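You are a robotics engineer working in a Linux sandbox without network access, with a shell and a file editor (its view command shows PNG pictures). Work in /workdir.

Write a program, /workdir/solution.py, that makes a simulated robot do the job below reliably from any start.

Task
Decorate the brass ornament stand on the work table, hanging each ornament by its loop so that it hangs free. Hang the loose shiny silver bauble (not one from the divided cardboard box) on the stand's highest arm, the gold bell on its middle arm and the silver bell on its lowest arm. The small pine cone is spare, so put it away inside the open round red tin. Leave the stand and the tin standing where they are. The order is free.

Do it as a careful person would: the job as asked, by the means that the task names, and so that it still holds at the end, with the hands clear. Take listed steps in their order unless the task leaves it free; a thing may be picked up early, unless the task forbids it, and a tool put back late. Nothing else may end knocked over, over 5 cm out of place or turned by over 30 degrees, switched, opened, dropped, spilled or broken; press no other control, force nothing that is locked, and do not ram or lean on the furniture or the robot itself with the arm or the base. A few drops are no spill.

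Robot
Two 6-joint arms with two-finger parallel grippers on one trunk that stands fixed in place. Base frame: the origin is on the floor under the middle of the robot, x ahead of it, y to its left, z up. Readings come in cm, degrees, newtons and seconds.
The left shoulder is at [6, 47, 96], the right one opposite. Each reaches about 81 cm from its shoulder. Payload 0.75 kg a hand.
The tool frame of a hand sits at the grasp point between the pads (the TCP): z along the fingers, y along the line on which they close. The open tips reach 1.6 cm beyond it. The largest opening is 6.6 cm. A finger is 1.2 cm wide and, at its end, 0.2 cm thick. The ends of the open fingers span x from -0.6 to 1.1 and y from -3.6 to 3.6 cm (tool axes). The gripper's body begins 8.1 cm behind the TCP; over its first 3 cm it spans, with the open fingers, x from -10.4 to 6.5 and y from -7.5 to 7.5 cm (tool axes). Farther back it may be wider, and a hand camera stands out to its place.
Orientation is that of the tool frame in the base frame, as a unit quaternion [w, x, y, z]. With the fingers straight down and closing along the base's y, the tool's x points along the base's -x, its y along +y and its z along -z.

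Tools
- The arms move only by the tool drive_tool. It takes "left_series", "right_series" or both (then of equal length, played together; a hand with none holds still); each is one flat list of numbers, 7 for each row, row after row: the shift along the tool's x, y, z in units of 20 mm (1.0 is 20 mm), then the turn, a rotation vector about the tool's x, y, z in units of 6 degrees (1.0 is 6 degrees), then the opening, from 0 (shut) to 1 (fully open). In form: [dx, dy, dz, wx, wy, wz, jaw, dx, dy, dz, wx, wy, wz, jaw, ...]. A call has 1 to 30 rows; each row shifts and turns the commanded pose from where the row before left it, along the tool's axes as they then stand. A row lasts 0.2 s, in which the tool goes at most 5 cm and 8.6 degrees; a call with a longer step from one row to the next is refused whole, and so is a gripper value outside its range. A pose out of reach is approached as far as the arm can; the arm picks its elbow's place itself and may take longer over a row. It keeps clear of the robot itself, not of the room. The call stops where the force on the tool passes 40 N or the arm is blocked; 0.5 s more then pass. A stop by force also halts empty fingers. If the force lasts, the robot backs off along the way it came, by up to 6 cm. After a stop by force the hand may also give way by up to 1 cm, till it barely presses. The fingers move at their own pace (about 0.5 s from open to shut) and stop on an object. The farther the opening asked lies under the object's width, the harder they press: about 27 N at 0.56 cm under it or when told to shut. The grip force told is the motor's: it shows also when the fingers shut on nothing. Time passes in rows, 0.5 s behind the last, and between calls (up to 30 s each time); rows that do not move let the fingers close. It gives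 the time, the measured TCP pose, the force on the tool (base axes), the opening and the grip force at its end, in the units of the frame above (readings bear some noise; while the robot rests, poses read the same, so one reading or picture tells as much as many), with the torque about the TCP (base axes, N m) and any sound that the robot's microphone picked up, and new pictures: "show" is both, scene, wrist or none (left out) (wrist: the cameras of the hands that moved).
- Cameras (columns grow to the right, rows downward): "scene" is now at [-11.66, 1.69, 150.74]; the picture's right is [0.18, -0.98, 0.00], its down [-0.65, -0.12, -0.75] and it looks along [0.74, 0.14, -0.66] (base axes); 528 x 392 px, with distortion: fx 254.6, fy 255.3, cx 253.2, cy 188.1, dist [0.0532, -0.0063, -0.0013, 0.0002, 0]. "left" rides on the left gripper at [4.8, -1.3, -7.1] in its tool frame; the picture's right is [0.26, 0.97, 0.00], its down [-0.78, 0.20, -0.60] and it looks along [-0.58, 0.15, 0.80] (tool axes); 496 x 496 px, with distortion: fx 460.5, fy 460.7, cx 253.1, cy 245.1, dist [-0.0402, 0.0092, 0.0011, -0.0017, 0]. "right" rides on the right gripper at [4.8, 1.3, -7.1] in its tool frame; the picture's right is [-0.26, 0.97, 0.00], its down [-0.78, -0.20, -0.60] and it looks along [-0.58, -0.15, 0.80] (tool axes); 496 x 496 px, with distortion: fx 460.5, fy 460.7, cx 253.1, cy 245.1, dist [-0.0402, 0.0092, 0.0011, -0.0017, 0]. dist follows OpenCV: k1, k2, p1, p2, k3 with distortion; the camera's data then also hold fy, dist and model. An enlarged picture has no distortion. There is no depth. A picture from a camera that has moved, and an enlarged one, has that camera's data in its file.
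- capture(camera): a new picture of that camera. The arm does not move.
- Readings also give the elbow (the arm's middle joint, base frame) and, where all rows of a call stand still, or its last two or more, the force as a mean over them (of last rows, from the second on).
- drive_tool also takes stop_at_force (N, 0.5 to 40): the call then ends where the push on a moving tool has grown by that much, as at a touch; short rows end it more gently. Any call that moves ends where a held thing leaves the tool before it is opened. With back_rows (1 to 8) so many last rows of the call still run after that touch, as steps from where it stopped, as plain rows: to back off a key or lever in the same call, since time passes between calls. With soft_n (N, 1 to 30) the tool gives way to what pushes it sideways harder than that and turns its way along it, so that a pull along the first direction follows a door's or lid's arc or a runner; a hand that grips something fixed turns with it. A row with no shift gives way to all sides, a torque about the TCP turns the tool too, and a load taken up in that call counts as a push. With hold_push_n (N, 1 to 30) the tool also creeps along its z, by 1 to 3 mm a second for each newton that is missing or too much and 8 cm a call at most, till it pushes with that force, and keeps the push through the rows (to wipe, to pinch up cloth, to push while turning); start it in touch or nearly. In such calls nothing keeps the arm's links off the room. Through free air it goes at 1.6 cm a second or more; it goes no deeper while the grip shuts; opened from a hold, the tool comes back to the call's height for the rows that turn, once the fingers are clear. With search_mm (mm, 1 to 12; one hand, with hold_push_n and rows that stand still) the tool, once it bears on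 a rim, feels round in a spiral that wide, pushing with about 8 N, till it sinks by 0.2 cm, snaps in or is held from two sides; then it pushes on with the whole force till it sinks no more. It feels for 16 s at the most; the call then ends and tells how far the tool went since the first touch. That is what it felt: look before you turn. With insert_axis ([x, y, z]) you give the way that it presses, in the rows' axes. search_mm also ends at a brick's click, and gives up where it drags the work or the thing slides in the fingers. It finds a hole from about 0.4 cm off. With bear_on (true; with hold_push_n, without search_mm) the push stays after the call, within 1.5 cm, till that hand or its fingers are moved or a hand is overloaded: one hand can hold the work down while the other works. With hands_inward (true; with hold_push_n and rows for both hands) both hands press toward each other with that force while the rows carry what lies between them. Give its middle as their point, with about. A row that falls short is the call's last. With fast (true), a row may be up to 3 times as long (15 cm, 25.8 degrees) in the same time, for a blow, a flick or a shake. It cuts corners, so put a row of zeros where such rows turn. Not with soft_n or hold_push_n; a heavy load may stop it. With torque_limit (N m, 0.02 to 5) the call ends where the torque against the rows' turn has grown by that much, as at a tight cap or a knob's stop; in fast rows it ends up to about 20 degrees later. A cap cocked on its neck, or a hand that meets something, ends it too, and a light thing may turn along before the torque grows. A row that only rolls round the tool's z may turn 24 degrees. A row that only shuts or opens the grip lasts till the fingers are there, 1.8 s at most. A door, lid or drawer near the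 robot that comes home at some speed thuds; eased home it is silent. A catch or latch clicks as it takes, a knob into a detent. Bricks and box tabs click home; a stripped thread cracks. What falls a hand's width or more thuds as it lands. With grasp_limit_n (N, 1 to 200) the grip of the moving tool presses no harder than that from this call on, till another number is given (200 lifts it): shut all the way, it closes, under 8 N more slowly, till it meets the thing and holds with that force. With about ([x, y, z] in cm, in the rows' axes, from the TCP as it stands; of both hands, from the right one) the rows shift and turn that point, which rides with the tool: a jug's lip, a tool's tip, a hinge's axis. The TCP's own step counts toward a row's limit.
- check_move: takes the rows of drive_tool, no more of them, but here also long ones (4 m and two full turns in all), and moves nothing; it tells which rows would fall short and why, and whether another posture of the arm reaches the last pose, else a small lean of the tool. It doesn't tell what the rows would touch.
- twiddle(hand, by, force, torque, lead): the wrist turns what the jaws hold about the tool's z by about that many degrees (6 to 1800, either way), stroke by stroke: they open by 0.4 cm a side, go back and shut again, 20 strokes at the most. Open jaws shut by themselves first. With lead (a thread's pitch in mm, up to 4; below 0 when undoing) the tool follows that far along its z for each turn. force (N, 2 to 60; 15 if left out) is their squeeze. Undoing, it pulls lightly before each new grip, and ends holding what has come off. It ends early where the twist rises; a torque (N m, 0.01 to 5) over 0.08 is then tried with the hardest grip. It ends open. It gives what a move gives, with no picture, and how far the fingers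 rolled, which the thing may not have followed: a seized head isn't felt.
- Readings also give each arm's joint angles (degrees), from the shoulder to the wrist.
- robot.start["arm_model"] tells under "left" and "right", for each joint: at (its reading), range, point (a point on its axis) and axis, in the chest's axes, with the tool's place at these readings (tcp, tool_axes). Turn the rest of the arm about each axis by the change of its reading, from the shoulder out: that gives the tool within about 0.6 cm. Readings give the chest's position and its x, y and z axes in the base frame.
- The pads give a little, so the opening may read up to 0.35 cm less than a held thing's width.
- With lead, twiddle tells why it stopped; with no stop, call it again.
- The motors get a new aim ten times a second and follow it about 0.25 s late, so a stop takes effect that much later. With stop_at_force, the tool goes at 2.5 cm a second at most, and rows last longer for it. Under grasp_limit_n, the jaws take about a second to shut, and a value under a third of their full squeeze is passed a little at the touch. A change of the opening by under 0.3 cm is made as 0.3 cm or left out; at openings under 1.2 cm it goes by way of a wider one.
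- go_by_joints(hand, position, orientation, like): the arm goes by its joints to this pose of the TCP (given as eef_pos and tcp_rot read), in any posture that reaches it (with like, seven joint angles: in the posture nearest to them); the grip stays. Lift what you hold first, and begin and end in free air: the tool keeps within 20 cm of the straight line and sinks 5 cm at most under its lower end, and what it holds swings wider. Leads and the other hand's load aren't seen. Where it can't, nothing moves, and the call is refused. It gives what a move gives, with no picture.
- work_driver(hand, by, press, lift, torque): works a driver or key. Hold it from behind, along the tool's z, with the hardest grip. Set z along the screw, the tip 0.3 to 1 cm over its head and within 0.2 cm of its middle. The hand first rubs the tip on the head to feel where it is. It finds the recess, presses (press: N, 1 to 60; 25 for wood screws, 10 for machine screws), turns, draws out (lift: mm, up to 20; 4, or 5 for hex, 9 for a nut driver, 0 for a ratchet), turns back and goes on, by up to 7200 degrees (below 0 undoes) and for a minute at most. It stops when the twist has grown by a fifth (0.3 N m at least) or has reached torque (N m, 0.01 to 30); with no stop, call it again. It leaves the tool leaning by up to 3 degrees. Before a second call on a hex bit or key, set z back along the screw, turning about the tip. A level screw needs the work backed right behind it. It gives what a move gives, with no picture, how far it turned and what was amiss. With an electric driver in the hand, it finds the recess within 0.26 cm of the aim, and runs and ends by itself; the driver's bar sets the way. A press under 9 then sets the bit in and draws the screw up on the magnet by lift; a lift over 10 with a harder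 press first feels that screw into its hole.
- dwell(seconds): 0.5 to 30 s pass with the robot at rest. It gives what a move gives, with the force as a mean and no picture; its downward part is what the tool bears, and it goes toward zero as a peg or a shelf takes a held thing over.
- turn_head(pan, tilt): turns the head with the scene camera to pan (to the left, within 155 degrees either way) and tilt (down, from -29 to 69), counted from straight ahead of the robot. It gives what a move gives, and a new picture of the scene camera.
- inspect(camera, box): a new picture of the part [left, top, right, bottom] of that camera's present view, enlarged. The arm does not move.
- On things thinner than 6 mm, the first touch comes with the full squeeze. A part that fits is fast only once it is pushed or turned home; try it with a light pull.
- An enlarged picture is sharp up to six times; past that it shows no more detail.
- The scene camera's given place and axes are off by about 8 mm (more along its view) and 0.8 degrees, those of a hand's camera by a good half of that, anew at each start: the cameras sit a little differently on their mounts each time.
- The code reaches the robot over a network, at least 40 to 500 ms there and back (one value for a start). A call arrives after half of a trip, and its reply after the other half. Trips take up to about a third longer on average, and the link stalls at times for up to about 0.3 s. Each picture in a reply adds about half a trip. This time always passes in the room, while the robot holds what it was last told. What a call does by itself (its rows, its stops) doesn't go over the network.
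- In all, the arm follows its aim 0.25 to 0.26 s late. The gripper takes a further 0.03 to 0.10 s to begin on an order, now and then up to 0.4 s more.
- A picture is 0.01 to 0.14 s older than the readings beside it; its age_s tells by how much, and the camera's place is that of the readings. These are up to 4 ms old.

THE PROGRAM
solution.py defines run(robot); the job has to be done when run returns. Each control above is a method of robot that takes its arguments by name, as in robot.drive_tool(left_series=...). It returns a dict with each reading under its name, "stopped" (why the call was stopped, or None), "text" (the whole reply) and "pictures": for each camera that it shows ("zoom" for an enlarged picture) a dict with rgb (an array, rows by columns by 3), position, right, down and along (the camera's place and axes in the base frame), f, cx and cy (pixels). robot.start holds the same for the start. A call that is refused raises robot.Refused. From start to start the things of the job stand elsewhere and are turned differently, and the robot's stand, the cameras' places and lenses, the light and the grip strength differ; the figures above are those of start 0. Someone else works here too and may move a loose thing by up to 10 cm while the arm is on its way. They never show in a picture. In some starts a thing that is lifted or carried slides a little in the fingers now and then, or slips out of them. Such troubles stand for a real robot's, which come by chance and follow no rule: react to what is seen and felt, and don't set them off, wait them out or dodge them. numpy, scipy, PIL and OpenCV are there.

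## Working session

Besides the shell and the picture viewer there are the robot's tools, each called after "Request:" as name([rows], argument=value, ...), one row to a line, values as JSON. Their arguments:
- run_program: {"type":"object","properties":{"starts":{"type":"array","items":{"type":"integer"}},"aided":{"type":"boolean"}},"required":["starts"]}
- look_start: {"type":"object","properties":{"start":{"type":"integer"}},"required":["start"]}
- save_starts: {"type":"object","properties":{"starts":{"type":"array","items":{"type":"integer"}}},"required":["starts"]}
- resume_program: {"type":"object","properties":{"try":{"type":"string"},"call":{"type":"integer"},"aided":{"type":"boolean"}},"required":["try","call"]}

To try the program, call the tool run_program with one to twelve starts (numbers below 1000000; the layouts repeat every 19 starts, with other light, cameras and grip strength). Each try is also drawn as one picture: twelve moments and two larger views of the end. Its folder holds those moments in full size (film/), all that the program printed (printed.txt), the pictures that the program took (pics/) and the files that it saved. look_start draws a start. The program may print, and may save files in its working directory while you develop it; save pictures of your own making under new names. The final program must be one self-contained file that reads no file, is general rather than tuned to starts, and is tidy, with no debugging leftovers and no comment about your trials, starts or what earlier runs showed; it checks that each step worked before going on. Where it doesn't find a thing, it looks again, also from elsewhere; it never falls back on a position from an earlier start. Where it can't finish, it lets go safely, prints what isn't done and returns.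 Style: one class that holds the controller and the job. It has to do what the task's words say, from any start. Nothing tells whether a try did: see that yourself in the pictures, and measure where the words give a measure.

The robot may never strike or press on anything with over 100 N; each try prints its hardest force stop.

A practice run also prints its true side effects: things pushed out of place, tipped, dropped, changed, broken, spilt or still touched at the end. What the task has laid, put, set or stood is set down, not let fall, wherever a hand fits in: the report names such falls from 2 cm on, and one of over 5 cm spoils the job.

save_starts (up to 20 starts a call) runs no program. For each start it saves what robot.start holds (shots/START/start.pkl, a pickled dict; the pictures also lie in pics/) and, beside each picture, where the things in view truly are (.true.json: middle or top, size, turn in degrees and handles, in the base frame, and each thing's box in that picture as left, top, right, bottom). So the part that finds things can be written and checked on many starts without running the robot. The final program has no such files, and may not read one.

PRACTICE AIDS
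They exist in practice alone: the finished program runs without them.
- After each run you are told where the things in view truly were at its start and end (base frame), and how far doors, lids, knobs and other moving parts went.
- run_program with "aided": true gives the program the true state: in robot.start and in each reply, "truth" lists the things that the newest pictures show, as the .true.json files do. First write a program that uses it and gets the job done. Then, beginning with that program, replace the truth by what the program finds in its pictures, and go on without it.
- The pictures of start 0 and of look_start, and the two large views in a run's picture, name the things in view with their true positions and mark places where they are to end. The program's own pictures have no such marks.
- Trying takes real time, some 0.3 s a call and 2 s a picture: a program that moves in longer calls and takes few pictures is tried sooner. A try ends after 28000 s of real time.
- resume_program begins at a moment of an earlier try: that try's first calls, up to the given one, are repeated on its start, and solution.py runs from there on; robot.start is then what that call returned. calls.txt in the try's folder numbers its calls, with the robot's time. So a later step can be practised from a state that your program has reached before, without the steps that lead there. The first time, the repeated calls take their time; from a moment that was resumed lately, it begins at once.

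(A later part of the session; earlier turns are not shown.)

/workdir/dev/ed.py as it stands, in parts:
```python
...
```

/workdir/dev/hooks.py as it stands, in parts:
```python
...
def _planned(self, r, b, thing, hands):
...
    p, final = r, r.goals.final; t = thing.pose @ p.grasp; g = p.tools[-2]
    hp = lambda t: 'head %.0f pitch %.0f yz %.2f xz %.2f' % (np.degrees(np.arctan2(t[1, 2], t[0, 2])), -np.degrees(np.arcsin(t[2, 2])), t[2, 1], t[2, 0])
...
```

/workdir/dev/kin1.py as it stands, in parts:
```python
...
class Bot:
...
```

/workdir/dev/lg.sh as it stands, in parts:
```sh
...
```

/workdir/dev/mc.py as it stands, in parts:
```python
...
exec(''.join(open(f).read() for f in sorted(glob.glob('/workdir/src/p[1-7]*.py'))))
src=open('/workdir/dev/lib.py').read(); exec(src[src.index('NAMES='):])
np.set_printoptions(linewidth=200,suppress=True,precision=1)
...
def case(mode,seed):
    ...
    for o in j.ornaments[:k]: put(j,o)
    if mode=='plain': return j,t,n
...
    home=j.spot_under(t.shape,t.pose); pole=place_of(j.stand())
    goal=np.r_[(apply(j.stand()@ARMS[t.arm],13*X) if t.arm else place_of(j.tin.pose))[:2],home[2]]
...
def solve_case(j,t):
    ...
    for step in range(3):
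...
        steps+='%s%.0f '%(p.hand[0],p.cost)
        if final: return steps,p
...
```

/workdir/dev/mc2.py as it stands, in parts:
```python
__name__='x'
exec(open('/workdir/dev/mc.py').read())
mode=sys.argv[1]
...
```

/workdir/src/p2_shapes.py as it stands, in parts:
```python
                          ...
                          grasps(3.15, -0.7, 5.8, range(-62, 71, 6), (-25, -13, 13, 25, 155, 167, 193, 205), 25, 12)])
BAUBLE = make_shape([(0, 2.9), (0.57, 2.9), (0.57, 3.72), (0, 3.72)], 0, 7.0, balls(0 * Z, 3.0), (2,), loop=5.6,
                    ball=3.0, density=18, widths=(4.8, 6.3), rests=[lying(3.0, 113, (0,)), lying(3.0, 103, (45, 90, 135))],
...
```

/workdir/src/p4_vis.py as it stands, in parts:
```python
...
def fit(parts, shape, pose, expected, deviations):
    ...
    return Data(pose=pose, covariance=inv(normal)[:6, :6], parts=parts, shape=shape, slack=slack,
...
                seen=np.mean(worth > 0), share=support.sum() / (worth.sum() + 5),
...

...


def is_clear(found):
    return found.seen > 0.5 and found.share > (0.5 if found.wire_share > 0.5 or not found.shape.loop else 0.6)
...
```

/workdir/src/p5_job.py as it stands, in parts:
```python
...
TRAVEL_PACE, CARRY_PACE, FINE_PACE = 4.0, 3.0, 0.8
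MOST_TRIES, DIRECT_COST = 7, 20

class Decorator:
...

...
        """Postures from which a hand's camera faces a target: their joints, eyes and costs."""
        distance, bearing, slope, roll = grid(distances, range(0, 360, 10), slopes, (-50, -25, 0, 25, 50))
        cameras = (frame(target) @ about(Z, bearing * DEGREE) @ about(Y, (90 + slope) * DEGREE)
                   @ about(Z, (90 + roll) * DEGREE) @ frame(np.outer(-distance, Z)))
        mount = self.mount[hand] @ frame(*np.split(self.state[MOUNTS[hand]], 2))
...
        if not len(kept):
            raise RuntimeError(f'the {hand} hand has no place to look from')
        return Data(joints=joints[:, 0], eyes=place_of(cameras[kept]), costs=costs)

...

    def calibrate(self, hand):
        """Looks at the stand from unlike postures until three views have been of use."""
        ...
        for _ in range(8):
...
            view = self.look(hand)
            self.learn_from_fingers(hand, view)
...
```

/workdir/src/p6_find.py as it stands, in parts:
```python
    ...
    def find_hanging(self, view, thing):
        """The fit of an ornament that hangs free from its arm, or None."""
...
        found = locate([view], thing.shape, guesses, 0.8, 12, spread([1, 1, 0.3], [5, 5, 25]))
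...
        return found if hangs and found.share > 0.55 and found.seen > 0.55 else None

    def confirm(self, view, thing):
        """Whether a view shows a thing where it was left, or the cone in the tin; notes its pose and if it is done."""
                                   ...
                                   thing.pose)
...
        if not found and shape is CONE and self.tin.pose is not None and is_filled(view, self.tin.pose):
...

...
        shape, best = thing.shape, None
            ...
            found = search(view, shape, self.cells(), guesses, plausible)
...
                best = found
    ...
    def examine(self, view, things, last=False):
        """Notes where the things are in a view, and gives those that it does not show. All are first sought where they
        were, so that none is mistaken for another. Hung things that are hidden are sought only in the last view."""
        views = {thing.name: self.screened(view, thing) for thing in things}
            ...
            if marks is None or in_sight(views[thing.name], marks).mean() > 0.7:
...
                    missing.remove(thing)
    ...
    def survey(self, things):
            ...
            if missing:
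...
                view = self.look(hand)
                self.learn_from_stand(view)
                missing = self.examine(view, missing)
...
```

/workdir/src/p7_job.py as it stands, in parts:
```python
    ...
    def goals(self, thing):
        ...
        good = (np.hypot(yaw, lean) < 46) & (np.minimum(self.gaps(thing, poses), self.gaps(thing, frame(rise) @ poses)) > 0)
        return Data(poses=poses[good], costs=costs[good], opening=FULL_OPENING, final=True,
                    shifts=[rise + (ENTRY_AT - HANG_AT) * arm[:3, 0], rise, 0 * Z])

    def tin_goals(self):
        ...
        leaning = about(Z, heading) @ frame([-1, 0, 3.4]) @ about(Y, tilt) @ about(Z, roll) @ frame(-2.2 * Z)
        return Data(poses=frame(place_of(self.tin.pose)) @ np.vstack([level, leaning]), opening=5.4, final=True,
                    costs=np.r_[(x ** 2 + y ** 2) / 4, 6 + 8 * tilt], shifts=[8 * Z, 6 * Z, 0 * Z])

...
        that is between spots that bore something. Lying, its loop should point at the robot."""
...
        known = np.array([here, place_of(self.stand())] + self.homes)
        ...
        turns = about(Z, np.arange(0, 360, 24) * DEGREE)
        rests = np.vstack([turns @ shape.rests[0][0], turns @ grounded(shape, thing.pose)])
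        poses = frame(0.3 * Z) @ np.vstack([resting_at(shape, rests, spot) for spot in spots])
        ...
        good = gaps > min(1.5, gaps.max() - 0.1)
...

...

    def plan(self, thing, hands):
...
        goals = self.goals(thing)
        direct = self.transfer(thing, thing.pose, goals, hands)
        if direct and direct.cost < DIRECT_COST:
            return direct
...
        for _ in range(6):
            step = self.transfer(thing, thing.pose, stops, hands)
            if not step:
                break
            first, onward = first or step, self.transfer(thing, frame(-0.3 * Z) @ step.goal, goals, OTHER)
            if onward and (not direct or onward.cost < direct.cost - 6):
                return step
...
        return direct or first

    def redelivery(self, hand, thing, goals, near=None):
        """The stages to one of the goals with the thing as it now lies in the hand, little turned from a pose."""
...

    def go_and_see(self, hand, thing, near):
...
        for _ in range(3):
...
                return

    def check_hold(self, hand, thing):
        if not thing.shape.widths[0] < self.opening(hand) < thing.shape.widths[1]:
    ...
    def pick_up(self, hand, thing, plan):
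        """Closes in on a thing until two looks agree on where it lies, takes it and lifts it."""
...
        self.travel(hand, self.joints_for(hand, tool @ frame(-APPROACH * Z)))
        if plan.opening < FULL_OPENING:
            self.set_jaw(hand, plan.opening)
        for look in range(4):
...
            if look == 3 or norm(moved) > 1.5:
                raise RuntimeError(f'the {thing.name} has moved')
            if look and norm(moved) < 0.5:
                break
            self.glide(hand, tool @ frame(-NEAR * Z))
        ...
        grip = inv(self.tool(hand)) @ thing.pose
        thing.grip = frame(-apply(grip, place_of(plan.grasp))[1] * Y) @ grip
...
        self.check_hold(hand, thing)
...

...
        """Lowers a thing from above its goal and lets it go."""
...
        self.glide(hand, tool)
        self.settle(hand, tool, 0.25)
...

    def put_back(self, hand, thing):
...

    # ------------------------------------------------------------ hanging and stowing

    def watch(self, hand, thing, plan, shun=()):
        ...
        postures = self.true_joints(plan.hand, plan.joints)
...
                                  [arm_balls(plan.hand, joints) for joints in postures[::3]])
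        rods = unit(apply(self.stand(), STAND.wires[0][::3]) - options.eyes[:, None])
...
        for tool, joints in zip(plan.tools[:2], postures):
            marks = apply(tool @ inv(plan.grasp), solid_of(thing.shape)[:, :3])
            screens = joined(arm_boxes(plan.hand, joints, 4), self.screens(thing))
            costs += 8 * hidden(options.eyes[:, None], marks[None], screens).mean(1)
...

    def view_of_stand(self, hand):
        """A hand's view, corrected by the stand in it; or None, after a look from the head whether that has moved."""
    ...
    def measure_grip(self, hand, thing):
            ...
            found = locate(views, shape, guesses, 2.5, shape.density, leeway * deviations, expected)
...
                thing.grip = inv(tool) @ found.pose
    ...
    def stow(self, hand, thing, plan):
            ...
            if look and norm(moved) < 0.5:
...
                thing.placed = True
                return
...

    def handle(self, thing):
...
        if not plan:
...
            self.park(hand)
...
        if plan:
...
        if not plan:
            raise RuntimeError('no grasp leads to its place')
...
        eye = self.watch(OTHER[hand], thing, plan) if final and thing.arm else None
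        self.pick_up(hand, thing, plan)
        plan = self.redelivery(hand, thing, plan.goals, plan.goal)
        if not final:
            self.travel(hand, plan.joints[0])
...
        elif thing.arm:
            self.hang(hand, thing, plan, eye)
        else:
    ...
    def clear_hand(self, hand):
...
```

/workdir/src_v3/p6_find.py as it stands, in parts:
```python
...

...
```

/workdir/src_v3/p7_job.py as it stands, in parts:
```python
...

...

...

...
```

```bash
cd /workdir; grep -c "beside_ball" src/p4_vis.py; cat > /tmp/e1.py <<'EOF'
import sys; sys.path.insert(0,'/workdir/dev')
from ed import *
sub('p4_vis.py', "score=(support - 0.2 * worth).sum() / count - 0.004 * strayed @ weight @ strayed,", "score=(support - (0.2 + 0.15 * wire) * worth).sum() / count - 0.004 * strayed @ weight @ strayed,")
sub('p2_shapes.py', "(0, 3.72)], 1.0, 6.6, balls(0 * Z, 3.0)", "(0, 3.72)], 0, 7.0, balls(0 * Z, 3.0)")
P='p6_find.py'
between(P, "        along, off = self.crossing(thing, found.pose)", "    def confirm", '''        along, aside, _ = apply(inv(arm) @ found.pose, thing.shape.loop * Z)
        hangs = 3 < along < ROD_TIP[0] + 0.5 and abs(aside) < 2 and found.pose[2, 2] > 0.95
        return found if hangs and found.share > 0.55 and found.seen > 0.55 else None

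''')
sub(P, '''        along, yaw = grid((4, 5.5, 7, 8.5), range(40, 141, 20))
        guesses = (self.stand() @ ARMS[thing.arm] @ frame(np.outer(along, X) - HANG_DEPTH * Z) @ about(Z, yaw * DEGREE)
                   @ frame(-thing.shape.loop * Z))
''', '''        arm, (along, yaw) = self.stand() @ ARMS[thing.arm], grid((4, 5.5, 7, 8.5), range(40, 141, 20))
        guesses = arm @ frame(np.outer(along, X) - (HANG_DEPTH + thing.shape.loop) * Z) @ about(Z, yaw * DEGREE)
''')
sub(P, "            found = found if found.share > 0.52 and found.seen > 0.5 and has_tint(view, thing, found.pose) else None", "            found = found if is_clear(found) and has_tint(view, thing, found.pose) else None")
sub(P, '''    def seek(self, view, thing, others, least):
        """Whether a thing is found on the table, away from the others, with more than the least share of its outline."""''', '''    def seek(self, view, thing, others):
        """Whether a thing is found on the table, away from the others."""''')
sub(P, "            if found and found.share > least and (not best or found.score > best.score):", "            if found and (not best or found.score > best.score):")
sub(P, "The last view is searched for all, and more leniently.", "Hung things that are hidden are sought only in the last view.")
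sub(P, "                if self.seek(views[thing.name], thing, others, 0.5 if last else 0.57):", "                if self.seek(views[thing.name], thing, others):")
sub(P, "                view = self.peer(hand, place_of(self.stand()) + target, (34, 40), slopes, PARKED, 4)\n", """                options = self.viewpoints(hand, place_of(self.stand()) + target, (34, 40), slopes, 4)
                self.visit(hand, options, 3 * norm(options.joints - PARKED, axis=1))
                view = self.look(hand)
""")
P='p5_job.py'
between(P, "    def viewpoints(self", "    def calibrate(", '''    def viewpoints(self, hand, target, distances, slopes, margin, avoid=()):
        """Postures from which a hand's camera faces a target: their joints, eyes and costs."""
        distance, bearing, slope, roll = grid(distances, range(0, 360, 10), slopes, (-50, -25, 0, 25, 50))
        cameras = (frame(target) @ about(Z, bearing * DEGREE) @ about(Y, (90 + slope) * DEGREE)
                   @ about(Z, (90 + roll) * DEGREE) @ frame(np.outer(-distance, Z)))
        mount = self.mount[hand] @ frame(*np.split(self.state[MOUNTS[hand]], 2))
        kept, joints, costs = self.feasible(hand, [cameras @ inv(mount)], distance / 10, FULL_OPENING,
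                                            np.vstack([self.obstacles(hand), *avoid]), margin, 2.0 * margin)
        if not len(kept):
            raise RuntimeError(f'the {hand} hand has no place to look from')
        return Data(joints=joints[:, 0], eyes=place_of(cameras[kept]), costs=costs)

    def visit(self, hand, options, more_costs, margin=3.5):
        """Goes to the cheapest of the viewpoints, and gives its eye."""
        pick = np.argmin(options.costs + more_costs)
        self.travel(hand, options.joints[pick], margin)
        return options.eyes[pick]

''')
between(P, "            options = self.viewpoints(hand, apply(self.stand(), 19 * Z)", "            view = self.look(hand)", '''            options = self.viewpoints(hand, apply(self.stand(), 19 * Z), (38, 44), range(0, 71, 10), 5)
            costs = sum(5 * np.exp(-((options.joints - joints) ** 2).sum(1) / 1.5) for joints in visited)
            self.visit(hand, options, costs + 0.3 * norm(options.joints - self.joints(hand), axis=1), margin=8)
            visited.append(self.joints(hand))
''')
P='p7_job.py'
between(P, "    def go_and_see(", "    def check_hold(", '''    def go_and_see(self, hand, thing, near):
        """Looks at a resting thing from a posture near the given one, and from elsewhere until its loop shows well."""
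        shape, eyes = thing.shape, []
        for _ in range(3):
            options = self.viewpoints(hand, apply(thing.pose, shape.middle), (19, 24, 30), range(30, 81, 10), 2.5)
            eyes.append(self.visit(hand, options, blindness(options.eyes, shape, thing.pose, eyes)
                                   + 2 * norm(options.joints - near, axis=1)))
            view, spot = self.screened(self.look(hand), thing), self.spot_under(shape, thing.pose)
            found = locate_resting(view, shape, spot, 3, shape.density, thing.pose)
            self.accept(thing, found)
            if found.wire_share > 0.55:
                return

''')
between(P, "        shape, tool, hold, axis =", "            if look and norm(moved) < 0.5:\n                break", '''        shape, tool = thing.shape, thing.pose @ plan.grasp
        self.travel(hand, self.joints_for(hand, tool @ frame(-APPROACH * Z)))
        if plan.opening < FULL_OPENING:
            self.set_jaw(hand, plan.opening)
        for look in range(4):
            view = self.screened(self.look(hand), thing)
            moved = self.accept(thing, locate([view], shape, thing.pose[None], 1.5, shape.density, spread([3, 3, 0.25], 2)))
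            tool = frame(moved) @ tool
            if look == 3 or norm(moved) > 1.5:
                raise RuntimeError(f'the {thing.name} has moved')
''')
sub(P, "frame(-apply(grip, hold)[1] * Y) @ grip", "frame(-apply(grip, place_of(plan.grasp))[1] * Y) @ grip")
sub(P, "        self.held[hand], thing.rest, thing.pose = thing, thing.pose, None", "        self.held[hand], thing.taken, thing.pose = thing, Data(tool=tool, grip=thing.grip, opening=plan.opening), None")
between(P, "    def set_down(", "    # ------------------------------------------------------------ hanging", '''    def set_down(self, hand, thing, above, tool, opening):
        """Lowers a thing from above its goal and lets it go."""
        self.settle(hand, above, 0.3)
        self.glide(hand, tool)
        self.settle(hand, tool, 0.25)
        self.let_go(hand, thing, max(opening, self.opening(hand) + 1.3))

    def put_back(self, hand, thing):
        """Sets a thing down the way it was taken."""
        above = frame(LIFT * Z) @ thing.taken.tool
        self.travel(hand, self.joints_for(hand, above))
        thing.grip = thing.taken.grip
        self.set_down(hand, thing, above, frame(0.4 * Z) @ thing.taken.tool, thing.taken.opening)

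''')
between(P, "        spheres = np.vstack([self.obstacles(hand)] + [arm_balls(plan.hand", "    def view_of_stand", '''        options = self.viewpoints(hand, target, (27, 32, 38), range(0, 71, 10), 2.5,
                                  [arm_balls(plan.hand, joints) for joints in postures[::3]])
        rods = unit(apply(self.stand(), STAND.wires[0][::3]) - options.eyes[:, None])
        costs = (4 * (np.einsum('ijk,ik->ij', rods, unit(target - options.eyes)) < np.cos(26 * DEGREE)).mean(1)
                 + blindness(options.eyes, thing.shape, plan.goal, shun)
                 + 0.3 * norm(options.joints - self.joints(hand), axis=1))
        for tool, joints in zip(plan.tools[:2], postures):
            marks = apply(tool @ inv(plan.grasp), solid_of(thing.shape)[:, :3])
            screens = joined(arm_boxes(plan.hand, joints, 4), self.screens(thing))
            costs += 8 * hidden(options.eyes[:, None], marks[None], screens).mean(1)
        return self.visit(hand, options, costs)

''')
sub(P, "            if found.share > 0.45 and found.wire_share > 0.4:", "            if found.share > 0.45 and found.wire_share > 0.48:")
sub(P, '''                self.set_down(hand, thing, plan)
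                thing.placed = True''', '''                self.set_down(hand, thing, *plan.tools[1:3], plan.goals.opening)
                thing.placed = True''')
between(P, "    def handle(self", "        elif thing.arm:\n            self.hang", '''    def handle(self, thing):
        """Takes a thing to its goal, or sets it down where it can be grasped better."""
        plan = self.plan(thing, OTHER)
        if not plan:
            hand = min(OTHER, key=lambda each: norm(shoulder(each) - place_of(thing.pose)))
            self.go_and_see(hand, thing, PARKED)
            self.park(hand)
            plan = self.plan(thing, OTHER)
        if plan:
            self.go_and_see(plan.hand, thing, self.joints_for(plan.hand, thing.pose @ plan.grasp @ frame(-APPROACH * Z)))
            plan = self.plan(thing, [plan.hand])
        if not plan:
            raise RuntimeError('no grasp leads to its place')
        hand, final = plan.hand, plan.goals.final
        eye = self.watch(OTHER[hand], thing, plan) if final and thing.arm else None
        self.pick_up(hand, thing, plan)
        plan = self.redelivery(hand, thing, plan.goals, plan.goal)
        if not final:
            self.travel(hand, plan.joints[0])
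            self.set_down(hand, thing, *plan.tools[:2], plan.goals.opening)
''')
between(P, "    def plan(self", "    def redelivery", '''    def plan(self, thing, hands):
        """A way to the thing's goal, or else a way to set it down for a better grasp, or None."""
        goals = self.goals(thing)
        direct = self.transfer(thing, thing.pose, goals, hands)
        if direct and direct.cost < DIRECT_COST:
            return direct
        stops, first = self.resting_goals(thing), None
        for _ in range(6):
            step = self.transfer(thing, thing.pose, stops, hands)
            if not step:
                break
            first, onward = first or step, self.transfer(thing, frame(-0.3 * Z) @ step.goal, goals, OTHER)
            if onward and (not direct or onward.cost < direct.cost - 6):
                return step
            apart = norm(place_of(stops.poses - step.goal), axis=1) / 6 + norm(spin_of(stops.poses @ inv(step.goal)), axis=1)
            stops = altered(stops, costs=stops.costs + 8 * np.exp(-apart ** 2))
        return direct or first

''')
sub(P, '''    def resting_goals(self, thing, pose):
        """Poses in which a thing can be set down: in its first way or as it rested in the given pose, and on the table
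        for sure, that is between spots that bore something. Lying, its loop should point at the robot."""
        shape, here = thing.shape, self.spot_under(thing.shape, pose)''', '''    def resting_goals(self, thing):
        """Poses in which a thing can be set down: in its first way or as it rests now, and on the table for sure,
        that is between spots that bore something. Lying, its loop should point at the robot."""
        shape, here = thing.shape, self.spot_under(thing.shape, thing.pose)''')
sub(P, "turns @ frame(-self.table() * Z) @ pose])", "turns @ grounded(shape, thing.pose)])")
sub(P, "        return Data(poses=poses[good], costs=costs[good], shifts=[LIFT * Z, 0 * Z], opening=shape.grasps[1].opening)", "        return Data(poses=poses[good], costs=costs[good], opening=shape.grasps[1].opening, final=False,\n                    shifts=[LIFT * Z, 0 * Z])")
sub(P, "costs=costs[good], opening=FULL_OPENING,\n", "costs=costs[good], opening=FULL_OPENING, final=True,\n")
sub(P, "np.vstack([level, leaning]), opening=5.4,\n", "np.vstack([level, leaning]), opening=5.4, final=True,\n")
sub(P, '''        thing = self.held[hand]
        if thing and self.opening(hand) > 1:''', '''        thing = self.held[hand]
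        if thing:
            self.set_jaw(hand, 0)
        if thing and self.opening(hand) > 1:''')
sub('p4_vis.py', "def is_clear(found):", '''def blindness(eyes, shape, pose, shun):
    """A cost for eyes that see a shape's loop edge on or against its body, or are near those to be shunned."""
    _, facing, along = np.abs(unit(apply(pose, shape.loop * Z) - eyes) @ pose[:3, :3]).T
    return (8 * np.maximum(0.8 - facing, 0) ** 2 + (40 if shape.ball else 10) * np.maximum(along - 0.6, 0) ** 2
            + sum(6 * np.exp(-((eyes - eye) ** 2).sum(1) / 150) for eye in shun))


def is_clear(found):''')
H='/workdir/dev/hooks.py'
sub(H, "    p, final = r; t = thing.pose", "    if not r: return log('plan', thing.name, 'NONE', place_of(thing.pose), thing.pose[:3, 2])\n    p, final = r, r.goals.final; t = thing.pose")
sub('/workdir/dev/mc.py', """        try: p,final=j.plan(t,OTHER)
        except RuntimeError: return steps+'X',None
""", """        p=j.plan(t,OTHER)
        if not p: return steps+'X',None
        final=p.goals.final
""")
sub('/workdir/dev/mc.py', "    if mode=='plain': return j,t,n\n", """    if mode=='plain': return j,t,n
    if mode in ('last','droplast'):
        for o in j.ornaments[k+1:]: put(j,o)
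        if mode=='last': return j,t,n
""")
EOF
python3 /tmp/e1.py && grep -n "def accept" -A8 src/p7_job.py && dev/build.sh hooks && OMP_NUM_THREADS=1 timeout 500 python3 dev/mock2.py 2 5
```

```text
3
130:    def accept(self, thing, found):
131-        """Takes a close look's fit as a resting thing's pose, and tells how far that is from the last one."""
132-        if found.share < 0.42 or found.seen < 0.3:
133-            raise RuntimeError(f'the {thing.name} is not where it was')
134-        before, thing.pose = thing.pose, found.pose
135-        return difference(thing.pose, before, thing.shape.middle)[:3]
136-
137-    def go_and_see(self, hand, thing, near):
138-        """Looks at a resting thing from a posture near the given one, and from elsewhere until its loop shows well."""
1630 solution.py
mock 2 calls 116 pics 35 sim s 301 cpu 12.6 []
mock 5 calls 109 pics 33 sim s 287 cpu 19.3 []
```

```bash
cd /workdir; cat > /tmp/e1.py <<'EOF'
import sys; sys.path.insert(0,'/workdir/dev')
from ed import *
P='p7_job.py'
sub(P, '''        shape, tool = thing.shape, thing.pose @ plan.grasp
        self.travel(hand, self.joints_for(hand, tool @ frame(-APPROACH * Z)))
''', '''        shape, tool = thing.shape, thing.pose @ plan.grasp
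''')
sub(P, '''        hand, final = plan.hand, plan.goals.final
''', '''        hand, final = plan.hand, plan.goals.final
        self.travel(hand, self.approach(thing, plan))
''')
sub(P, "self.go_and_see(plan.hand, thing, self.joints_for(plan.hand, thing.pose @ plan.grasp @ frame(-APPROACH * Z)))", "self.go_and_see(plan.hand, thing, self.approach(thing, plan))")
sub(P, "    def check_hold(", '''    def approach(self, thing, plan):
        return self.joints_for(plan.hand, thing.pose @ plan.grasp @ frame(-APPROACH * Z))

    def check_hold(''')
EOF
python3 /tmp/e1.py
cat > dev/drops.py <<'EOF'


# ======== dev only: lets things fall on purpose, to practise picking them up again
_follow = Decorator.follow
def _dropping(self, hand, path, pace, *a):
    if not hasattr(self, 'drops'):
        R = np.random.default_rng(int(abs(sum(self.robot.start['left_eef_pos'])) * 1000))
        names = [['gold bell'], ['silver bell'], ['gold bell', 'pine cone'], ['silver bell', 'silver bauble']][R.integers(4)]
        self.drops = {n: (1.5, R.uniform(0.7, 1)) if R.random() < 0.4 or 'bauble' in n else (CARRY_PACE, R.uniform(0.2, 1)) for n in names}
    thing = self.held[hand]
    if thing and thing.name in self.drops and pace == self.drops[thing.name][0] and self.opening(hand) > 1:
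        share = self.drops.pop(thing.name)[1]
        _follow(self, hand, path[:max(1, int(share * len(path)))], pace)
        log('DROP', thing.name, place_of(self.tool(hand)))
        self.set_jaw(hand, FULL_OPENING); self.set_jaw(hand, 0)
        raise RuntimeError('let fall on purpose')
    return _follow(self, hand, path, pace, *a)
Decorator.follow = _dropping
EOF
dev/build.sh hooks && (OMP_NUM_THREADS=1 timeout 500 python3 dev/mock2.py 2 7 > /tmp/m1.txt 2>&1 &); OMP_NUM_THREADS=1 timeout 500 python3 dev/mc.py last 0 57; cat /tmp/m1.txt; dev/build.sh hooks drops
```

```text
1633 solution.py
gold bell l9|l4 l15|l16|l9|l16|l9|l8|l16|l13|l9|l18|l12|l12|l8|l13|l12|l9|l15|l16
silver bauble l9|l12|l12|l9|l10|l9|l9|l12|l12|l9|l12|l12|l10|l9|l12|l10|l9|l12|l12
silver bell r4|l4|r4|r4|r6|r4|r4|r6|l4|r5|r5|l4|r5|r4|l4|l4|r4|l4|l4
cpu 46
mock 2 calls 116 pics 35 sim s 301 cpu 13.0 []
mock 7 calls 116 pics 35 sim s 308 cpu 11.4 []
1651 solution.py
```

```bash
cd /workdir; sed -i 's/key=lambda each: each.tries)/key=lambda each: each.tries \/\/ 3)/; ' src/p7_job.py; sed -i 's/MOST_TRIES, DIRECT_COST = 7, 20/MOST_TRIES, DIRECT_COST = 9, 20/' src/p5_job.py; grep -n "tries" src/p[567]*.py; dev/build.sh hooks drops
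```

```text
src/p5_job.py:31:            Data(name=name, shape=shape, arm=arm, tints=tints, pose=None, placed=False, done=False, tries=0)
src/p6_find.py:124:            thing.tries += MOST_TRIES // 2 + 1
src/p7_job.py:362:        """Clears both hands; each gets three tries, since the other one may be in its way."""
src/p7_job.py:378:            waiting = [thing for thing in self.ornaments if not thing.done and thing.tries < MOST_TRIES]
src/p7_job.py:384:                thing = min(ready, key=lambda each: each.tries // 3)
src/p7_job.py:385:                thing.tries += 1
src/p7_job.py:388:            elif not waiting and all(thing.done or thing.tries >= MOST_TRIES for thing in checked):
1651 solution.py
```

Request:
run_program(starts=[21,22,31,33,34,35,36,37], aided=true)

```text
start 21: the program ran to its end; ended at 677 s after 241 calls; force stops 0; side effects: bell on the floor; picture: runs/011_start21/film.png
truly, at the start (base frame, cm): shiny silver bauble middle [76.4, 28.3, 78.1], turned 135.0 degrees; top arm of the stand top [55.9, 10.6, 109.2], turned -135.0 degrees; gold bell ornament middle [65.1, 19.8, 80.6], turned 135.0 degrees; middle arm of the stand top [63.2, 12.2, 102.2], turned 160.0 degrees; silver bell ornament middle [48.1, -2.0, 80.6], turned -50.0 degrees; low arm of the stand top [54.2, 3.3, 96.2], turned -70.0 degrees; pine cone ornament middle [43.8, -9.9, 81.0], turned 135.0 degrees; round tin middle [56.7, -21.8, 78.7], turned 140.0 degrees
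truly, at the end (base frame, cm): shiny silver bauble middle [55.7, 10.8, 104.3], turned 65.0 degrees; top arm of the stand top [55.9, 10.6, 109.2], turned -135.0 degrees; middle arm of the stand top [63.2, 12.2, 102.2], turned 160.0 degrees; silver bell ornament middle [53.7, 3.1, 92.0], turned -56.0 degrees; low arm of the stand top [54.2, 3.3, 96.2], turned -70.0 degrees; pine cone ornament middle [56.5, -21.5, 81.4], turned 59.0 degrees; round tin middle [56.7, -21.8, 78.7], turned 140.0 degrees
truly, parts that move: right back drawer slides from 0 (shut) to 320 (open) mm: 0 at the start, 0 to 0 on the way, 0 at the end
gold bell: let fall on purpose
silver bell: the left arm stopped: stopped in row 7 (left hand): the held thing left the tool; the commanded pose is now the measured one
pine cone: let fall on purpose
pine cone: the right arm stopped: stopped in row 6 (right hand): the held thing left the tool; the commanded pose is now the measured one
Not done: the gold bell is not seen on the middle arm.

start 22: the program ran to its end; ended at 625 s after 221 calls; force stops 0; side effects: none; picture: runs/011_start22/film.png
truly, at the start (base frame, cm): shiny silver bauble middle [69.3, 21.3, 78.1], turned 135.0 degrees; top arm of the stand top [48.8, 3.5, 109.2], turned -135.0 degrees; gold bell ornament middle [58.0, 12.7, 80.6], turned 135.0 degrees; middle arm of the stand top [56.1, 5.2, 102.2], turned 160.0 degrees; silver bell ornament middle [39.2, -8.4, 80.6], turned -116.0 degrees; low arm of the stand top [47.2, -3.8, 96.2], turned -70.0 degrees; pine cone ornament middle [35.9, -17.0, 81.0], turned -51.0 degrees; round tin middle [53.3, -24.6, 78.7], turned -95.0 degrees
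truly, at the end (base frame, cm): shiny silver bauble middle [48.6, 3.7, 104.2], turned 59.0 degrees; top arm of the stand top [48.8, 3.5, 109.2], turned -135.0 degrees; gold bell ornament middle [55.8, 4.4, 98.0], turned 151.0 degrees; middle arm of the stand top [56.1, 5.2, 102.2], turned 160.0 degrees; silver bell ornament middle [31.0, -17.8, 77.3], turned 101.0 degrees; low arm of the stand top [47.2, -3.8, 96.2], turned -70.0 degrees; pine cone ornament middle [53.2, -24.7, 81.4], turned -40.0 degrees; round tin middle [53.3, -24.6, 78.7], turned -95.0 degrees
truly, parts that move: right back drawer slides from 0 (shut) to 320 (open) mm: 0 at the start, 0 to 0 on the way, 0 at the end
silver bauble: let fall on purpose
silver bell: let fall on purpose
silver bell: no grasp leads to its place
silver bell: no grasp leads to its place
silver bell: no grasp leads to its place
silver bell: no grasp leads to its place
silver bell: no grasp leads to its place
silver bell: no grasp leads to its place
silver bell: no grasp leads to its place
silver bell: no grasp leads to its place
Not done: the silver bell is not seen on the lowest arm.

start 31: the program ran to its end; ended at 642 s after 215 calls; force stops 0; side effects: none; picture: runs/011_start31/film.png
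truly, at the start (base frame, cm): shiny silver bauble middle [72.9, 24.8, 78.1], turned 135.0 degrees; top arm of the stand top [52.3, 7.1, 109.2], turned -135.0 degrees; gold bell ornament middle [61.5, 16.3, 80.6], turned 135.0 degrees; middle arm of the stand top [59.7, 8.7, 102.2], turned 160.0 degrees; silver bell ornament middle [41.9, -3.5, 80.6], turned 27.0 degrees; low arm of the stand top [50.7, -0.3, 96.2], turned -70.0 degrees; pine cone ornament middle [39.2, -12.0, 81.0], turned 54.0 degrees; round tin middle [59.8, -26.1, 78.7], turned 26.0 degrees
truly, at the end (base frame, cm): shiny silver bauble middle [51.5, 7.8, 104.2], turned 50.0 degrees; top arm of the stand top [52.3, 7.1, 109.2], turned -135.0 degrees; gold bell ornament middle [59.6, 8.6, 98.0], turned 121.0 degrees; middle arm of the stand top [59.6, 8.7, 102.2], turned 160.0 degrees; silver bell ornament middle [50.3, -0.4, 92.0], turned 102.0 degrees; low arm of the stand top [50.7, -0.3, 96.2], turned -70.0 degrees; pine cone ornament middle [59.6, -26.0, 81.4], turned 40.0 degrees; round tin middle [59.8, -26.1, 78.7], turned 26.0 degrees
truly, parts that move: right back drawer slides from 0 (shut) to 320 (open) mm: 0 at the start, 0 to 0 on the way, 0 at the end
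gold bell: let fall on purpose
silver bell: the left arm stopped: stopped in row 6 (left hand): the held thing left the tool; the commanded pose is now the measured one

start 33: the program ran to its end; ended at 507 s after 198 calls; force stops 0; side effects: none; picture: runs/011_start33/film.png
truly, at the start (base frame, cm): shiny silver bauble middle [76.4, 28.3, 78.1], turned 135.0 degrees; top arm of the stand top [55.9, 10.6, 109.2], turned -135.0 degrees; gold bell ornament middle [67.7, 19.9, 80.6], turned -134.0 degrees; middle arm of the stand top [63.2, 12.2, 102.2], turned 160.0 degrees; silver bell ornament middle [46.0, 0.7, 80.6], turned 135.0 degrees; low arm of the stand top [54.2, 3.3, 96.2], turned -70.0 degrees; pine cone ornament middle [52.0, -7.6, 81.0], turned -83.0 degrees; round tin middle [60.0, -19.7, 78.7], turned -138.0 degrees
truly, at the end (base frame, cm): shiny silver bauble middle [55.8, 10.9, 104.2], turned -135.0 degrees; top arm of the stand top [55.9, 10.7, 109.2], turned -136.0 degrees; gold bell ornament middle [63.5, 13.0, 98.0], turned 143.0 degrees; middle arm of the stand top [63.3, 12.3, 102.2], turned 159.0 degrees; silver bell ornament middle [53.3, 3.1, 92.0], turned -88.0 degrees; low arm of the stand top [54.2, 3.4, 96.2], turned -71.0 degrees; pine cone ornament middle [60.1, -19.5, 81.4], turned -94.0 degrees; round tin middle [60.0, -19.7, 78.7], turned -138.0 degrees
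truly, parts that move: right back drawer slides from 0 (shut) to 320 (open) mm: 0 at the start, 0 to 0 on the way, 0 at the end
silver bauble: let fall on purpose
silver bell: let fall on purpose

start 34: the program ran to its end; ended at 759 s after 248 calls; force stops 0; side effects: none; picture: runs/011_start34/film.png
truly, at the start (base frame, cm): shiny silver bauble middle [72.9, 24.8, 78.1], turned 135.0 degrees; top arm of the stand top [52.3, 7.1, 109.2], turned -135.0 degrees; gold bell ornament middle [62.2, 17.7, 80.6], turned -40.0 degrees; middle arm of the stand top [59.7, 8.7, 102.2], turned 160.0 degrees; silver bell ornament middle [42.4, -2.8, 80.6], turned 135.0 degrees; low arm of the stand top [50.7, -0.3, 96.2], turned -70.0 degrees; pine cone ornament middle [38.7, -10.3, 81.0], turned 56.0 degrees; round tin middle [51.8, -24.7, 78.7], turned 179.0 degrees
truly, at the end (base frame, cm): shiny silver bauble middle [52.2, 6.9, 104.2], turned 38.0 degrees; top arm of the stand top [52.0, 7.0, 109.2], turned -134.0 degrees; gold bell ornament middle [59.2, 8.4, 98.0], turned -29.0 degrees; middle arm of the stand top [59.3, 8.8, 102.2], turned 161.0 degrees; silver bell ornament middle [50.3, -0.5, 92.0], turned 140.0 degrees; low arm of the stand top [50.6, -0.4, 96.2], turned -69.0 degrees; pine cone ornament middle [55.1, -17.7, 77.8], turned 54.0 degrees; round tin middle [51.8, -24.7, 78.7], turned 179.0 degrees
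truly, parts that move: right back drawer slides from 0 (shut) to 320 (open) mm: 0 at the start, 0 to 0 on the way, 0 at the end
gold bell: let fall on purpose
pine cone: let fall on purpose
pine cone: the pine cone is not where it was
pine cone: the pine cone is not where it was
pine cone: the pine cone is not where it was
pine cone: the pine cone is not where it was
pine cone: the pine cone is not where it was
pine cone: no grasp leads to its place
pine cone: the pine cone is not where it was
pine cone: the pine cone is not where it was
Not done: the pine cone is not seen in the tin.

start 35: the program ran to its end; ended at 634 s after 207 calls; force stops 0; side effects: none; picture: runs/011_start35/film.png
truly, at the start (base frame, cm): shiny silver bauble middle [69.3, 21.3, 78.1], turned 135.0 degrees; top arm of the stand top [48.8, 3.5, 109.2], turned -135.0 degrees; gold bell ornament middle [58.0, 12.7, 80.6], turned 135.0 degrees; middle arm of the stand top [56.1, 5.2, 102.2], turned 160.0 degrees; silver bell ornament middle [38.9, -6.4, 80.6], turned 135.0 degrees; low arm of the stand top [47.2, -3.8, 96.2], turned -70.0 degrees; pine cone ornament middle [37.1, -14.6, 81.0], turned 157.0 degrees; round tin middle [55.0, -27.4, 78.7], turned -81.0 degrees
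truly, at the end (base frame, cm): shiny silver bauble middle [48.6, 3.7, 104.2], turned -146.0 degrees; top arm of the stand top [48.8, 3.5, 109.2], turned -135.0 degrees; gold bell ornament middle [55.9, 4.5, 98.0], turned 141.0 degrees; middle arm of the stand top [56.2, 5.2, 102.2], turned 160.0 degrees; silver bell ornament middle [46.8, -3.9, 92.0], turned -89.0 degrees; low arm of the stand top [47.2, -3.8, 96.2], turned -70.0 degrees; pine cone ornament middle [55.0, -26.9, 81.4], turned 121.0 degrees; round tin middle [55.0, -27.4, 78.7], turned -81.0 degrees
truly, parts that move: right back drawer slides from 0 (shut) to 320 (open) mm: 0 at the start, 0 to 0 on the way, 0 at the end
silver bauble: let fall on purpose
silver bell: let fall on purpose

start 36: the program ran to its end; ended at 484 s after 183 calls; force stops 0; side effects: none; picture: runs/011_start36/film.png
truly, at the start (base frame, cm): shiny silver bauble middle [76.4, 28.3, 78.1], turned 135.0 degrees; top arm of the stand top [55.9, 10.6, 109.2], turned -135.0 degrees; gold bell ornament middle [66.0, 21.5, 80.6], turned 141.0 degrees; middle arm of the stand top [63.2, 12.2, 102.2], turned 160.0 degrees; silver bell ornament middle [46.0, 0.7, 80.6], turned 135.0 degrees; low arm of the stand top [54.2, 3.3, 96.2], turned -70.0 degrees; pine cone ornament middle [41.6, -8.4, 81.0], turned 123.0 degrees; round tin middle [57.2, -17.7, 78.7], turned -33.0 degrees
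truly, at the end (base frame, cm): shiny silver bauble middle [55.6, 10.6, 104.2], turned 53.0 degrees; top arm of the stand top [55.7, 10.6, 109.2], turned -134.0 degrees; gold bell ornament middle [63.1, 12.6, 98.0], turned 138.0 degrees; middle arm of the stand top [63.0, 12.3, 102.2], turned 161.0 degrees; silver bell ornament middle [53.6, 3.0, 92.0], turned 130.0 degrees; low arm of the stand top [54.2, 3.2, 96.2], turned -69.0 degrees; pine cone ornament middle [57.3, -17.5, 81.4], turned 81.0 degrees; round tin middle [57.2, -17.7, 78.7], turned -33.0 degrees
truly, parts that move: right back drawer slides from 0 (shut) to 320 (open) mm: 0 at the start, 0 to 0 on the way, 0 at the end
silver bell: let fall on purpose

start 37: the program ran to its end; ended at 782 s after 252 calls; force stops 0; side effects: none; picture: runs/011_start37/film.png
truly, at the start (base frame, cm): shiny silver bauble middle [76.4, 28.3, 78.1], turned 135.0 degrees; top arm of the stand top [55.9, 10.6, 109.2], turned -135.0 degrees; gold bell ornament middle [65.1, 19.8, 80.6], turned 135.0 degrees; middle arm of the stand top [63.2, 12.2, 102.2], turned 160.0 degrees; silver bell ornament middle [46.0, 0.7, 80.6], turned 135.0 degrees; low arm of the stand top [54.2, 3.3, 96.2], turned -70.0 degrees; pine cone ornament middle [45.5, -11.8, 81.0], turned 53.0 degrees; round tin middle [57.1, -16.7, 78.7], turned 103.0 degrees
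truly, at the end (base frame, cm): shiny silver bauble middle [55.1, 11.3, 104.2], turned 49.0 degrees; top arm of the stand top [55.8, 10.6, 109.2], turned -135.0 degrees; gold bell ornament middle [81.6, 7.3, 77.3], turned -128.0 degrees; middle arm of the stand top [63.2, 12.2, 102.2], turned 160.0 degrees; silver bell ornament middle [53.9, 3.1, 92.0], turned -87.0 degrees; low arm of the stand top [54.2, 3.3, 96.2], turned -70.0 degrees; pine cone ornament middle [56.1, -18.7, 81.4], turned 151.0 degrees; round tin middle [57.1, -16.7, 78.7], turned 103.0 degrees
truly, parts that move: right back drawer slides from 0 (shut) to 320 (open) mm: 0 at the start, 0 to 0 on the way, 0 at the end
gold bell: let fall on purpose
silver bell: the left arm stopped: stopped in row 8 (left hand): the held thing left the tool; the commanded pose is now the measured one
pine cone: let fall on purpose
Not done: the gold bell is not seen on the middle arm.
```

```bash
cd /workdir; tail -qn1 runs/011_*/log.txt; t=$(grep "DROP silver bell" runs/011_start22/log.txt | awk '{print $1}'); W=170 dev/lg.sh 011_start22 $t 700 | grep -vE "confirm (TIN|CONE)|stow|CONE" | head -22; echo; t=$(grep "DROP pine" runs/011_start34/log.txt | awk '{print $1}'); W=170 dev/lg.sh 011_start34 $t 700 | grep -vE "confirm (TIN)" | head -24
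```

```text
 676.1 c241 end real 1067 cpu 154
 625.0 c221 end real 1001 cpu 120
 641.7 c215 end real 1030 cpu 102
 506.7 c198 end real 830 cpu 92
 758.8 c248 end real 1261 cpu 135
 633.9 c207 end real 1012 cpu 102
 483.6 c183 end real 761 cpu 80
 779.3 c252 end real 1213 cpu 182
381.1 c126 DROP silver bell [39.56 -6.77 88.38]
383.8 c127 TRUTH pine cone [35.9 -17 76] -> [35.4 -19.2 76] [0 0 1]
383.8 c127 jaw right 6.6 -> 6.6 0.0
387.7 c128 jaw right 0 -> 0.0 1.2
387.7 c128 !! handle let fall on purpose
398.2 c131 jaw right 0 -> 0.0 0.8
398.2 c131 let_go right silver bell
400.7 c132 jaw right 6.6 -> 6.6 0.1
409.0 c138 70 search BELL NONE scene spots 101
409.0 c138 71 search BELL 0.63 w0.83 s1.00 n 1 scene spots 101 at [34 -13.85 79.17] axis [-0.58 -0.76 -0.29] tint [-0.17 -0.05 -0.03]
409.0 c138 surveyed [('tin', 'err 0.3'), ('silver bell', 'err 8.1'), ('pine cone', 'err 0.1')]
409.0 c138 handle silver bell
409.0 c138 plan silver bell NONE [34 -13.85 79.17] [-0.58 -0.76 -0.29]
430.7 c140 72 go_and_see BELL 0.69 w0.74 s1.00 n 1 at [34.34 -14.08 78.68] axis [-0.56 -0.76 -0.32]
438.0 c141 plan silver bell NONE [34.34 -14.08 78.68] [-0.56 -0.76 -0.32]
438.0 c141 !! handle no grasp leads to its place
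438.0 c145 75 confirm BELL 0.63 w0.82 s1.00 n 1 at [34.24 -13.94 78.75] axis [-0.59 -0.76 -0.28]
438.0 c145 surveyed [('tin', 'err 0.3'), ('silver bell', 'err 8.2'), ('pine cone', 'err 0.1')]
438.0 c145 handle silver bell
438.0 c145 plan silver bell NONE [34.24 -13.94 78.75] [-0.59 -0.76 -0.28]
448.2 c147 77 go_and_see BELL 0.67 w0.72 s1.00 n 1 at [34.33 -14.07 78.71] axis [-0.56 -0.76 -0.32]
455.7 c148 plan silver bell NONE [34.33 -14.07 78.71] [-0.56 -0.76 -0.32]

513.6 c162 DROP pine cone [45.67 -12.11 89.57]
516.0 c163 jaw right 6.6 -> 6.6 0.1
521.3 c164 jaw right 0 -> 0.0 19.6
521.3 c164 !! handle let fall on purpose
523.5 c165 jaw right 0 -> 0.0 19.9
523.5 c165 let_go right pine cone
526.1 c166 jaw right 6.6 -> 6.6 0.1
532.5 c171 88 search CONE 0.66 w0.34 s1.00 n 1 scene spots 101 at [50.33 -15.61 79] axis [0.78 -0.58 -0.24] tint [-1.17 0.02 -0.05]
532.5 c171 surveyed [('tin', 'err 0.5'), ('pine cone', 'err 0.5')]
532.5 c171 handle pine cone
532.5 c171 plan pine cone NONE [50.33 -15.61 79] [0.78 -0.58 -0.24]
545.1 c173 89 go_and_see CONE 0.50 w0.27 s1.00 n 1 at [50.21 -16.16 79.46] axis [0.81 -0.43 -0.41]
550.5 c175 90 go_and_see CONE 0.42 w0.30 s1.00 n 1 at [60.6 -7.97 79.1] axis [-0.91 0.34 -0.25]
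558.3 c177 91 go_and_see CONE 0.35 w0.05 s1.00 n 1 at [55.86 -5.48 79.89] axis [-0.85 0.23 -0.47]
558.3 c177 !! handle the pine cone is not where it was
566.3 c182 94 confirm CONE 0.56 w0.00 s0.34 n 1 at [54.63 -3.65 76.06] axis [0 -0 1]
566.3 c182 95 search CONE NONE scene spots 101
566.3 c182 96 search CONE 0.64 w0.34 s1.00 n 1 scene spots 101 at [50.24 -15.66 78.98] axis [0.8 -0.56 -0.23] tint [-1.17 0.02 -0.05]
566.3 c182 surveyed [('tin', 'err 0.5'), ('pine cone', 'err 0.5')]
566.3 c182 handle pine cone
566.3 c182 plan pine cone NONE [50.24 -15.66 78.98] [0.8 -0.56 -0.23]
583.5 c184 97 go_and_see CONE 0.56 w0.30 s1.00 n 1 at [50.11 -16.08 79.22] axis [0.83 -0.42 -0.37]
588.7 c186 98 go_and_see CONE 0.37 w0.02 s0.88 n 1 at [52.11 -19.3 78.59] axis [0.9 -0.38 -0.2]
588.7 c186 !! handle the pine cone is not where it was
```

```bash
cd /workdir; t=$(grep "DROP gold" runs/011_start37/log.txt | awk '{print $1}'); W=170 dev/lg.sh 011_start37 $t 240 | grep -vE "confirm (TIN|CONE|BAU)" | head -24; grep -h -A3 "left the tool" runs/011_start{21,31,37}/log.txt | grep STOPPED | cut -c1-260; grep -h TRUTH runs/011*/log.txt | cut -c1-110
```

```text
136.4 c42 DROP gold bell [67.98 21.8 91.39]
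138.5 c43 jaw left 6.6 -> 6.6 0.1
142.1 c44 jaw left 0 -> 0.0 12.3
142.1 c44 !! handle let fall on purpose
144.0 c45 jaw left 0 -> 0.0 12.0
144.0 c45 let_go left gold bell
146.3 c46 jaw left 6.6 -> 6.6 0.1
160.7 c53 34 confirm BELL 0.81 w0.77 s1.00 n 1 at [46.15 0.16 75.98] axis [-0.04 0 1]
160.7 c53 36 search BELL NONE scene spots 101
160.7 c53 37 search BELL NONE scene spots 101
177.5 c55 39 search BELL NONE left spots 101
177.5 c55 40 search BELL NONE left spots 101
191.2 c58 42 search BELL NONE right spots 101
191.2 c58 43 search BELL NONE right spots 101
206.0 c61 45 search BELL NONE left spots 101
206.0 c61 46 search BELL NONE left spots 101
218.7 c64 48 search BELL NONE right spots 101
218.7 c64 49 search BELL NONE right spots 101
226.7 c65 50 search BELL NONE scene spots 101
226.7 c65 51 search BELL NONE scene spots 101
226.7 c65 surveyed [('tin', 'err 0.4'), ('gold bell', None), ('silver bauble', 'err 0.3'), ('silver bell', 'err 0.2'), ('pine cone', 'err 0.2')]
226.7 c65 handle silver bauble
226.7 c65 plan silver bauble left True cost 11.9 | pick head -5 pitch 41 | goal head -84 pitch -37 tilt 10 yaw 10 q [19 63 49 -31 24 41] [22 54 75 136 97 153] cpu 0.2
 421.0 c126   STOPPED drive_tool stopped in row 7 (left hand): the held thing left the tool; the commanded pose is now the measured one | clock: 421.0 left_eef_pos: [48.42, 0.89, 92.42] left_tcp_rot: [0.505, 0.137, 0.85, -0.065] left_wrist_force: [-0.8, 2.9, -
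 602.1 c201   STOPPED drive_tool stopped in row 6 (right hand): the held thing left the tool; the commanded pose is now the measured one | clock: 602.1 left_eef_pos: [30.18, 58.37, 122.51] left_tcp_rot: [0.206, -0.213, 0.954, 0.05] left_wrist_force: [1.1, 0.0,
 436.3 c138   STOPPED drive_tool stopped in row 6 (left hand): the held thing left the tool; the commanded pose is now the measured one | clock: 436.3 left_eef_pos: [43.01, -3.48, 84.8] left_tcp_rot: [0.332, 0.628, 0.629, -0.314] left_wrist_force: [-4.9, 3.3, 
 431.1 c120   STOPPED drive_tool stopped in row 8 (left hand): the held thing left the tool; the commanded pose is now the measured one | clock: 431.1 left_eef_pos: [47.57, 1.06, 85.7] left_tcp_rot: [0.454, -0.042, 0.89, 0.018] left_wrist_force: [-2.9, 5.8, 0.
 383.8 c127   TRUTH pine cone [ 35.9 -17.   76. ] -> [ 35.4 -19.2  76. ] [0. 0. 1.]
 362.8 c113   TRUTH silver bauble [ 52.1   7.9 102. ] -> [ 52.2   6.9 101.9] [0. 0. 1.]
 680.5 c208   TRUTH pine cone [ 47.7 -13.   77.1] -> [ 47.9 -12.3  77.2] [ 0.74 -0.17  0.66]
```

```bash
cd /workdir; cat > /tmp/a.py <<'EOF'
__name__='x'
exec(open('/workdir/dev/g1.py').read())
r=[r for r in load('011_start37','search') if r['n']==36][0]; cv2.imwrite('v/b1.png',r['views'][0].rgb[...,::-1][100:560,200:800])
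r=[r for r in load('011_start37','search') if r['n']==48][0]; cv2.imwrite('v/b2.png',r['views'][0].rgb[...,::-1])
r=[r for r in load('011_start22','search') if r['n']==71][0]; cv2.imwrite('v/b3.png',r['views'][0].rgb[...,::-1][324:784,300:900])
EOF
python3 /tmp/a.py; python3 dev/mont.py v/a.png 3 0.8 v/b1.png v/b2.png v/b3.png;  python3 dev/mont.py v/b.png 5 0.8 runs/011_start34/o0{88,89,90,97,98}_*
```

```text
(no output)
```

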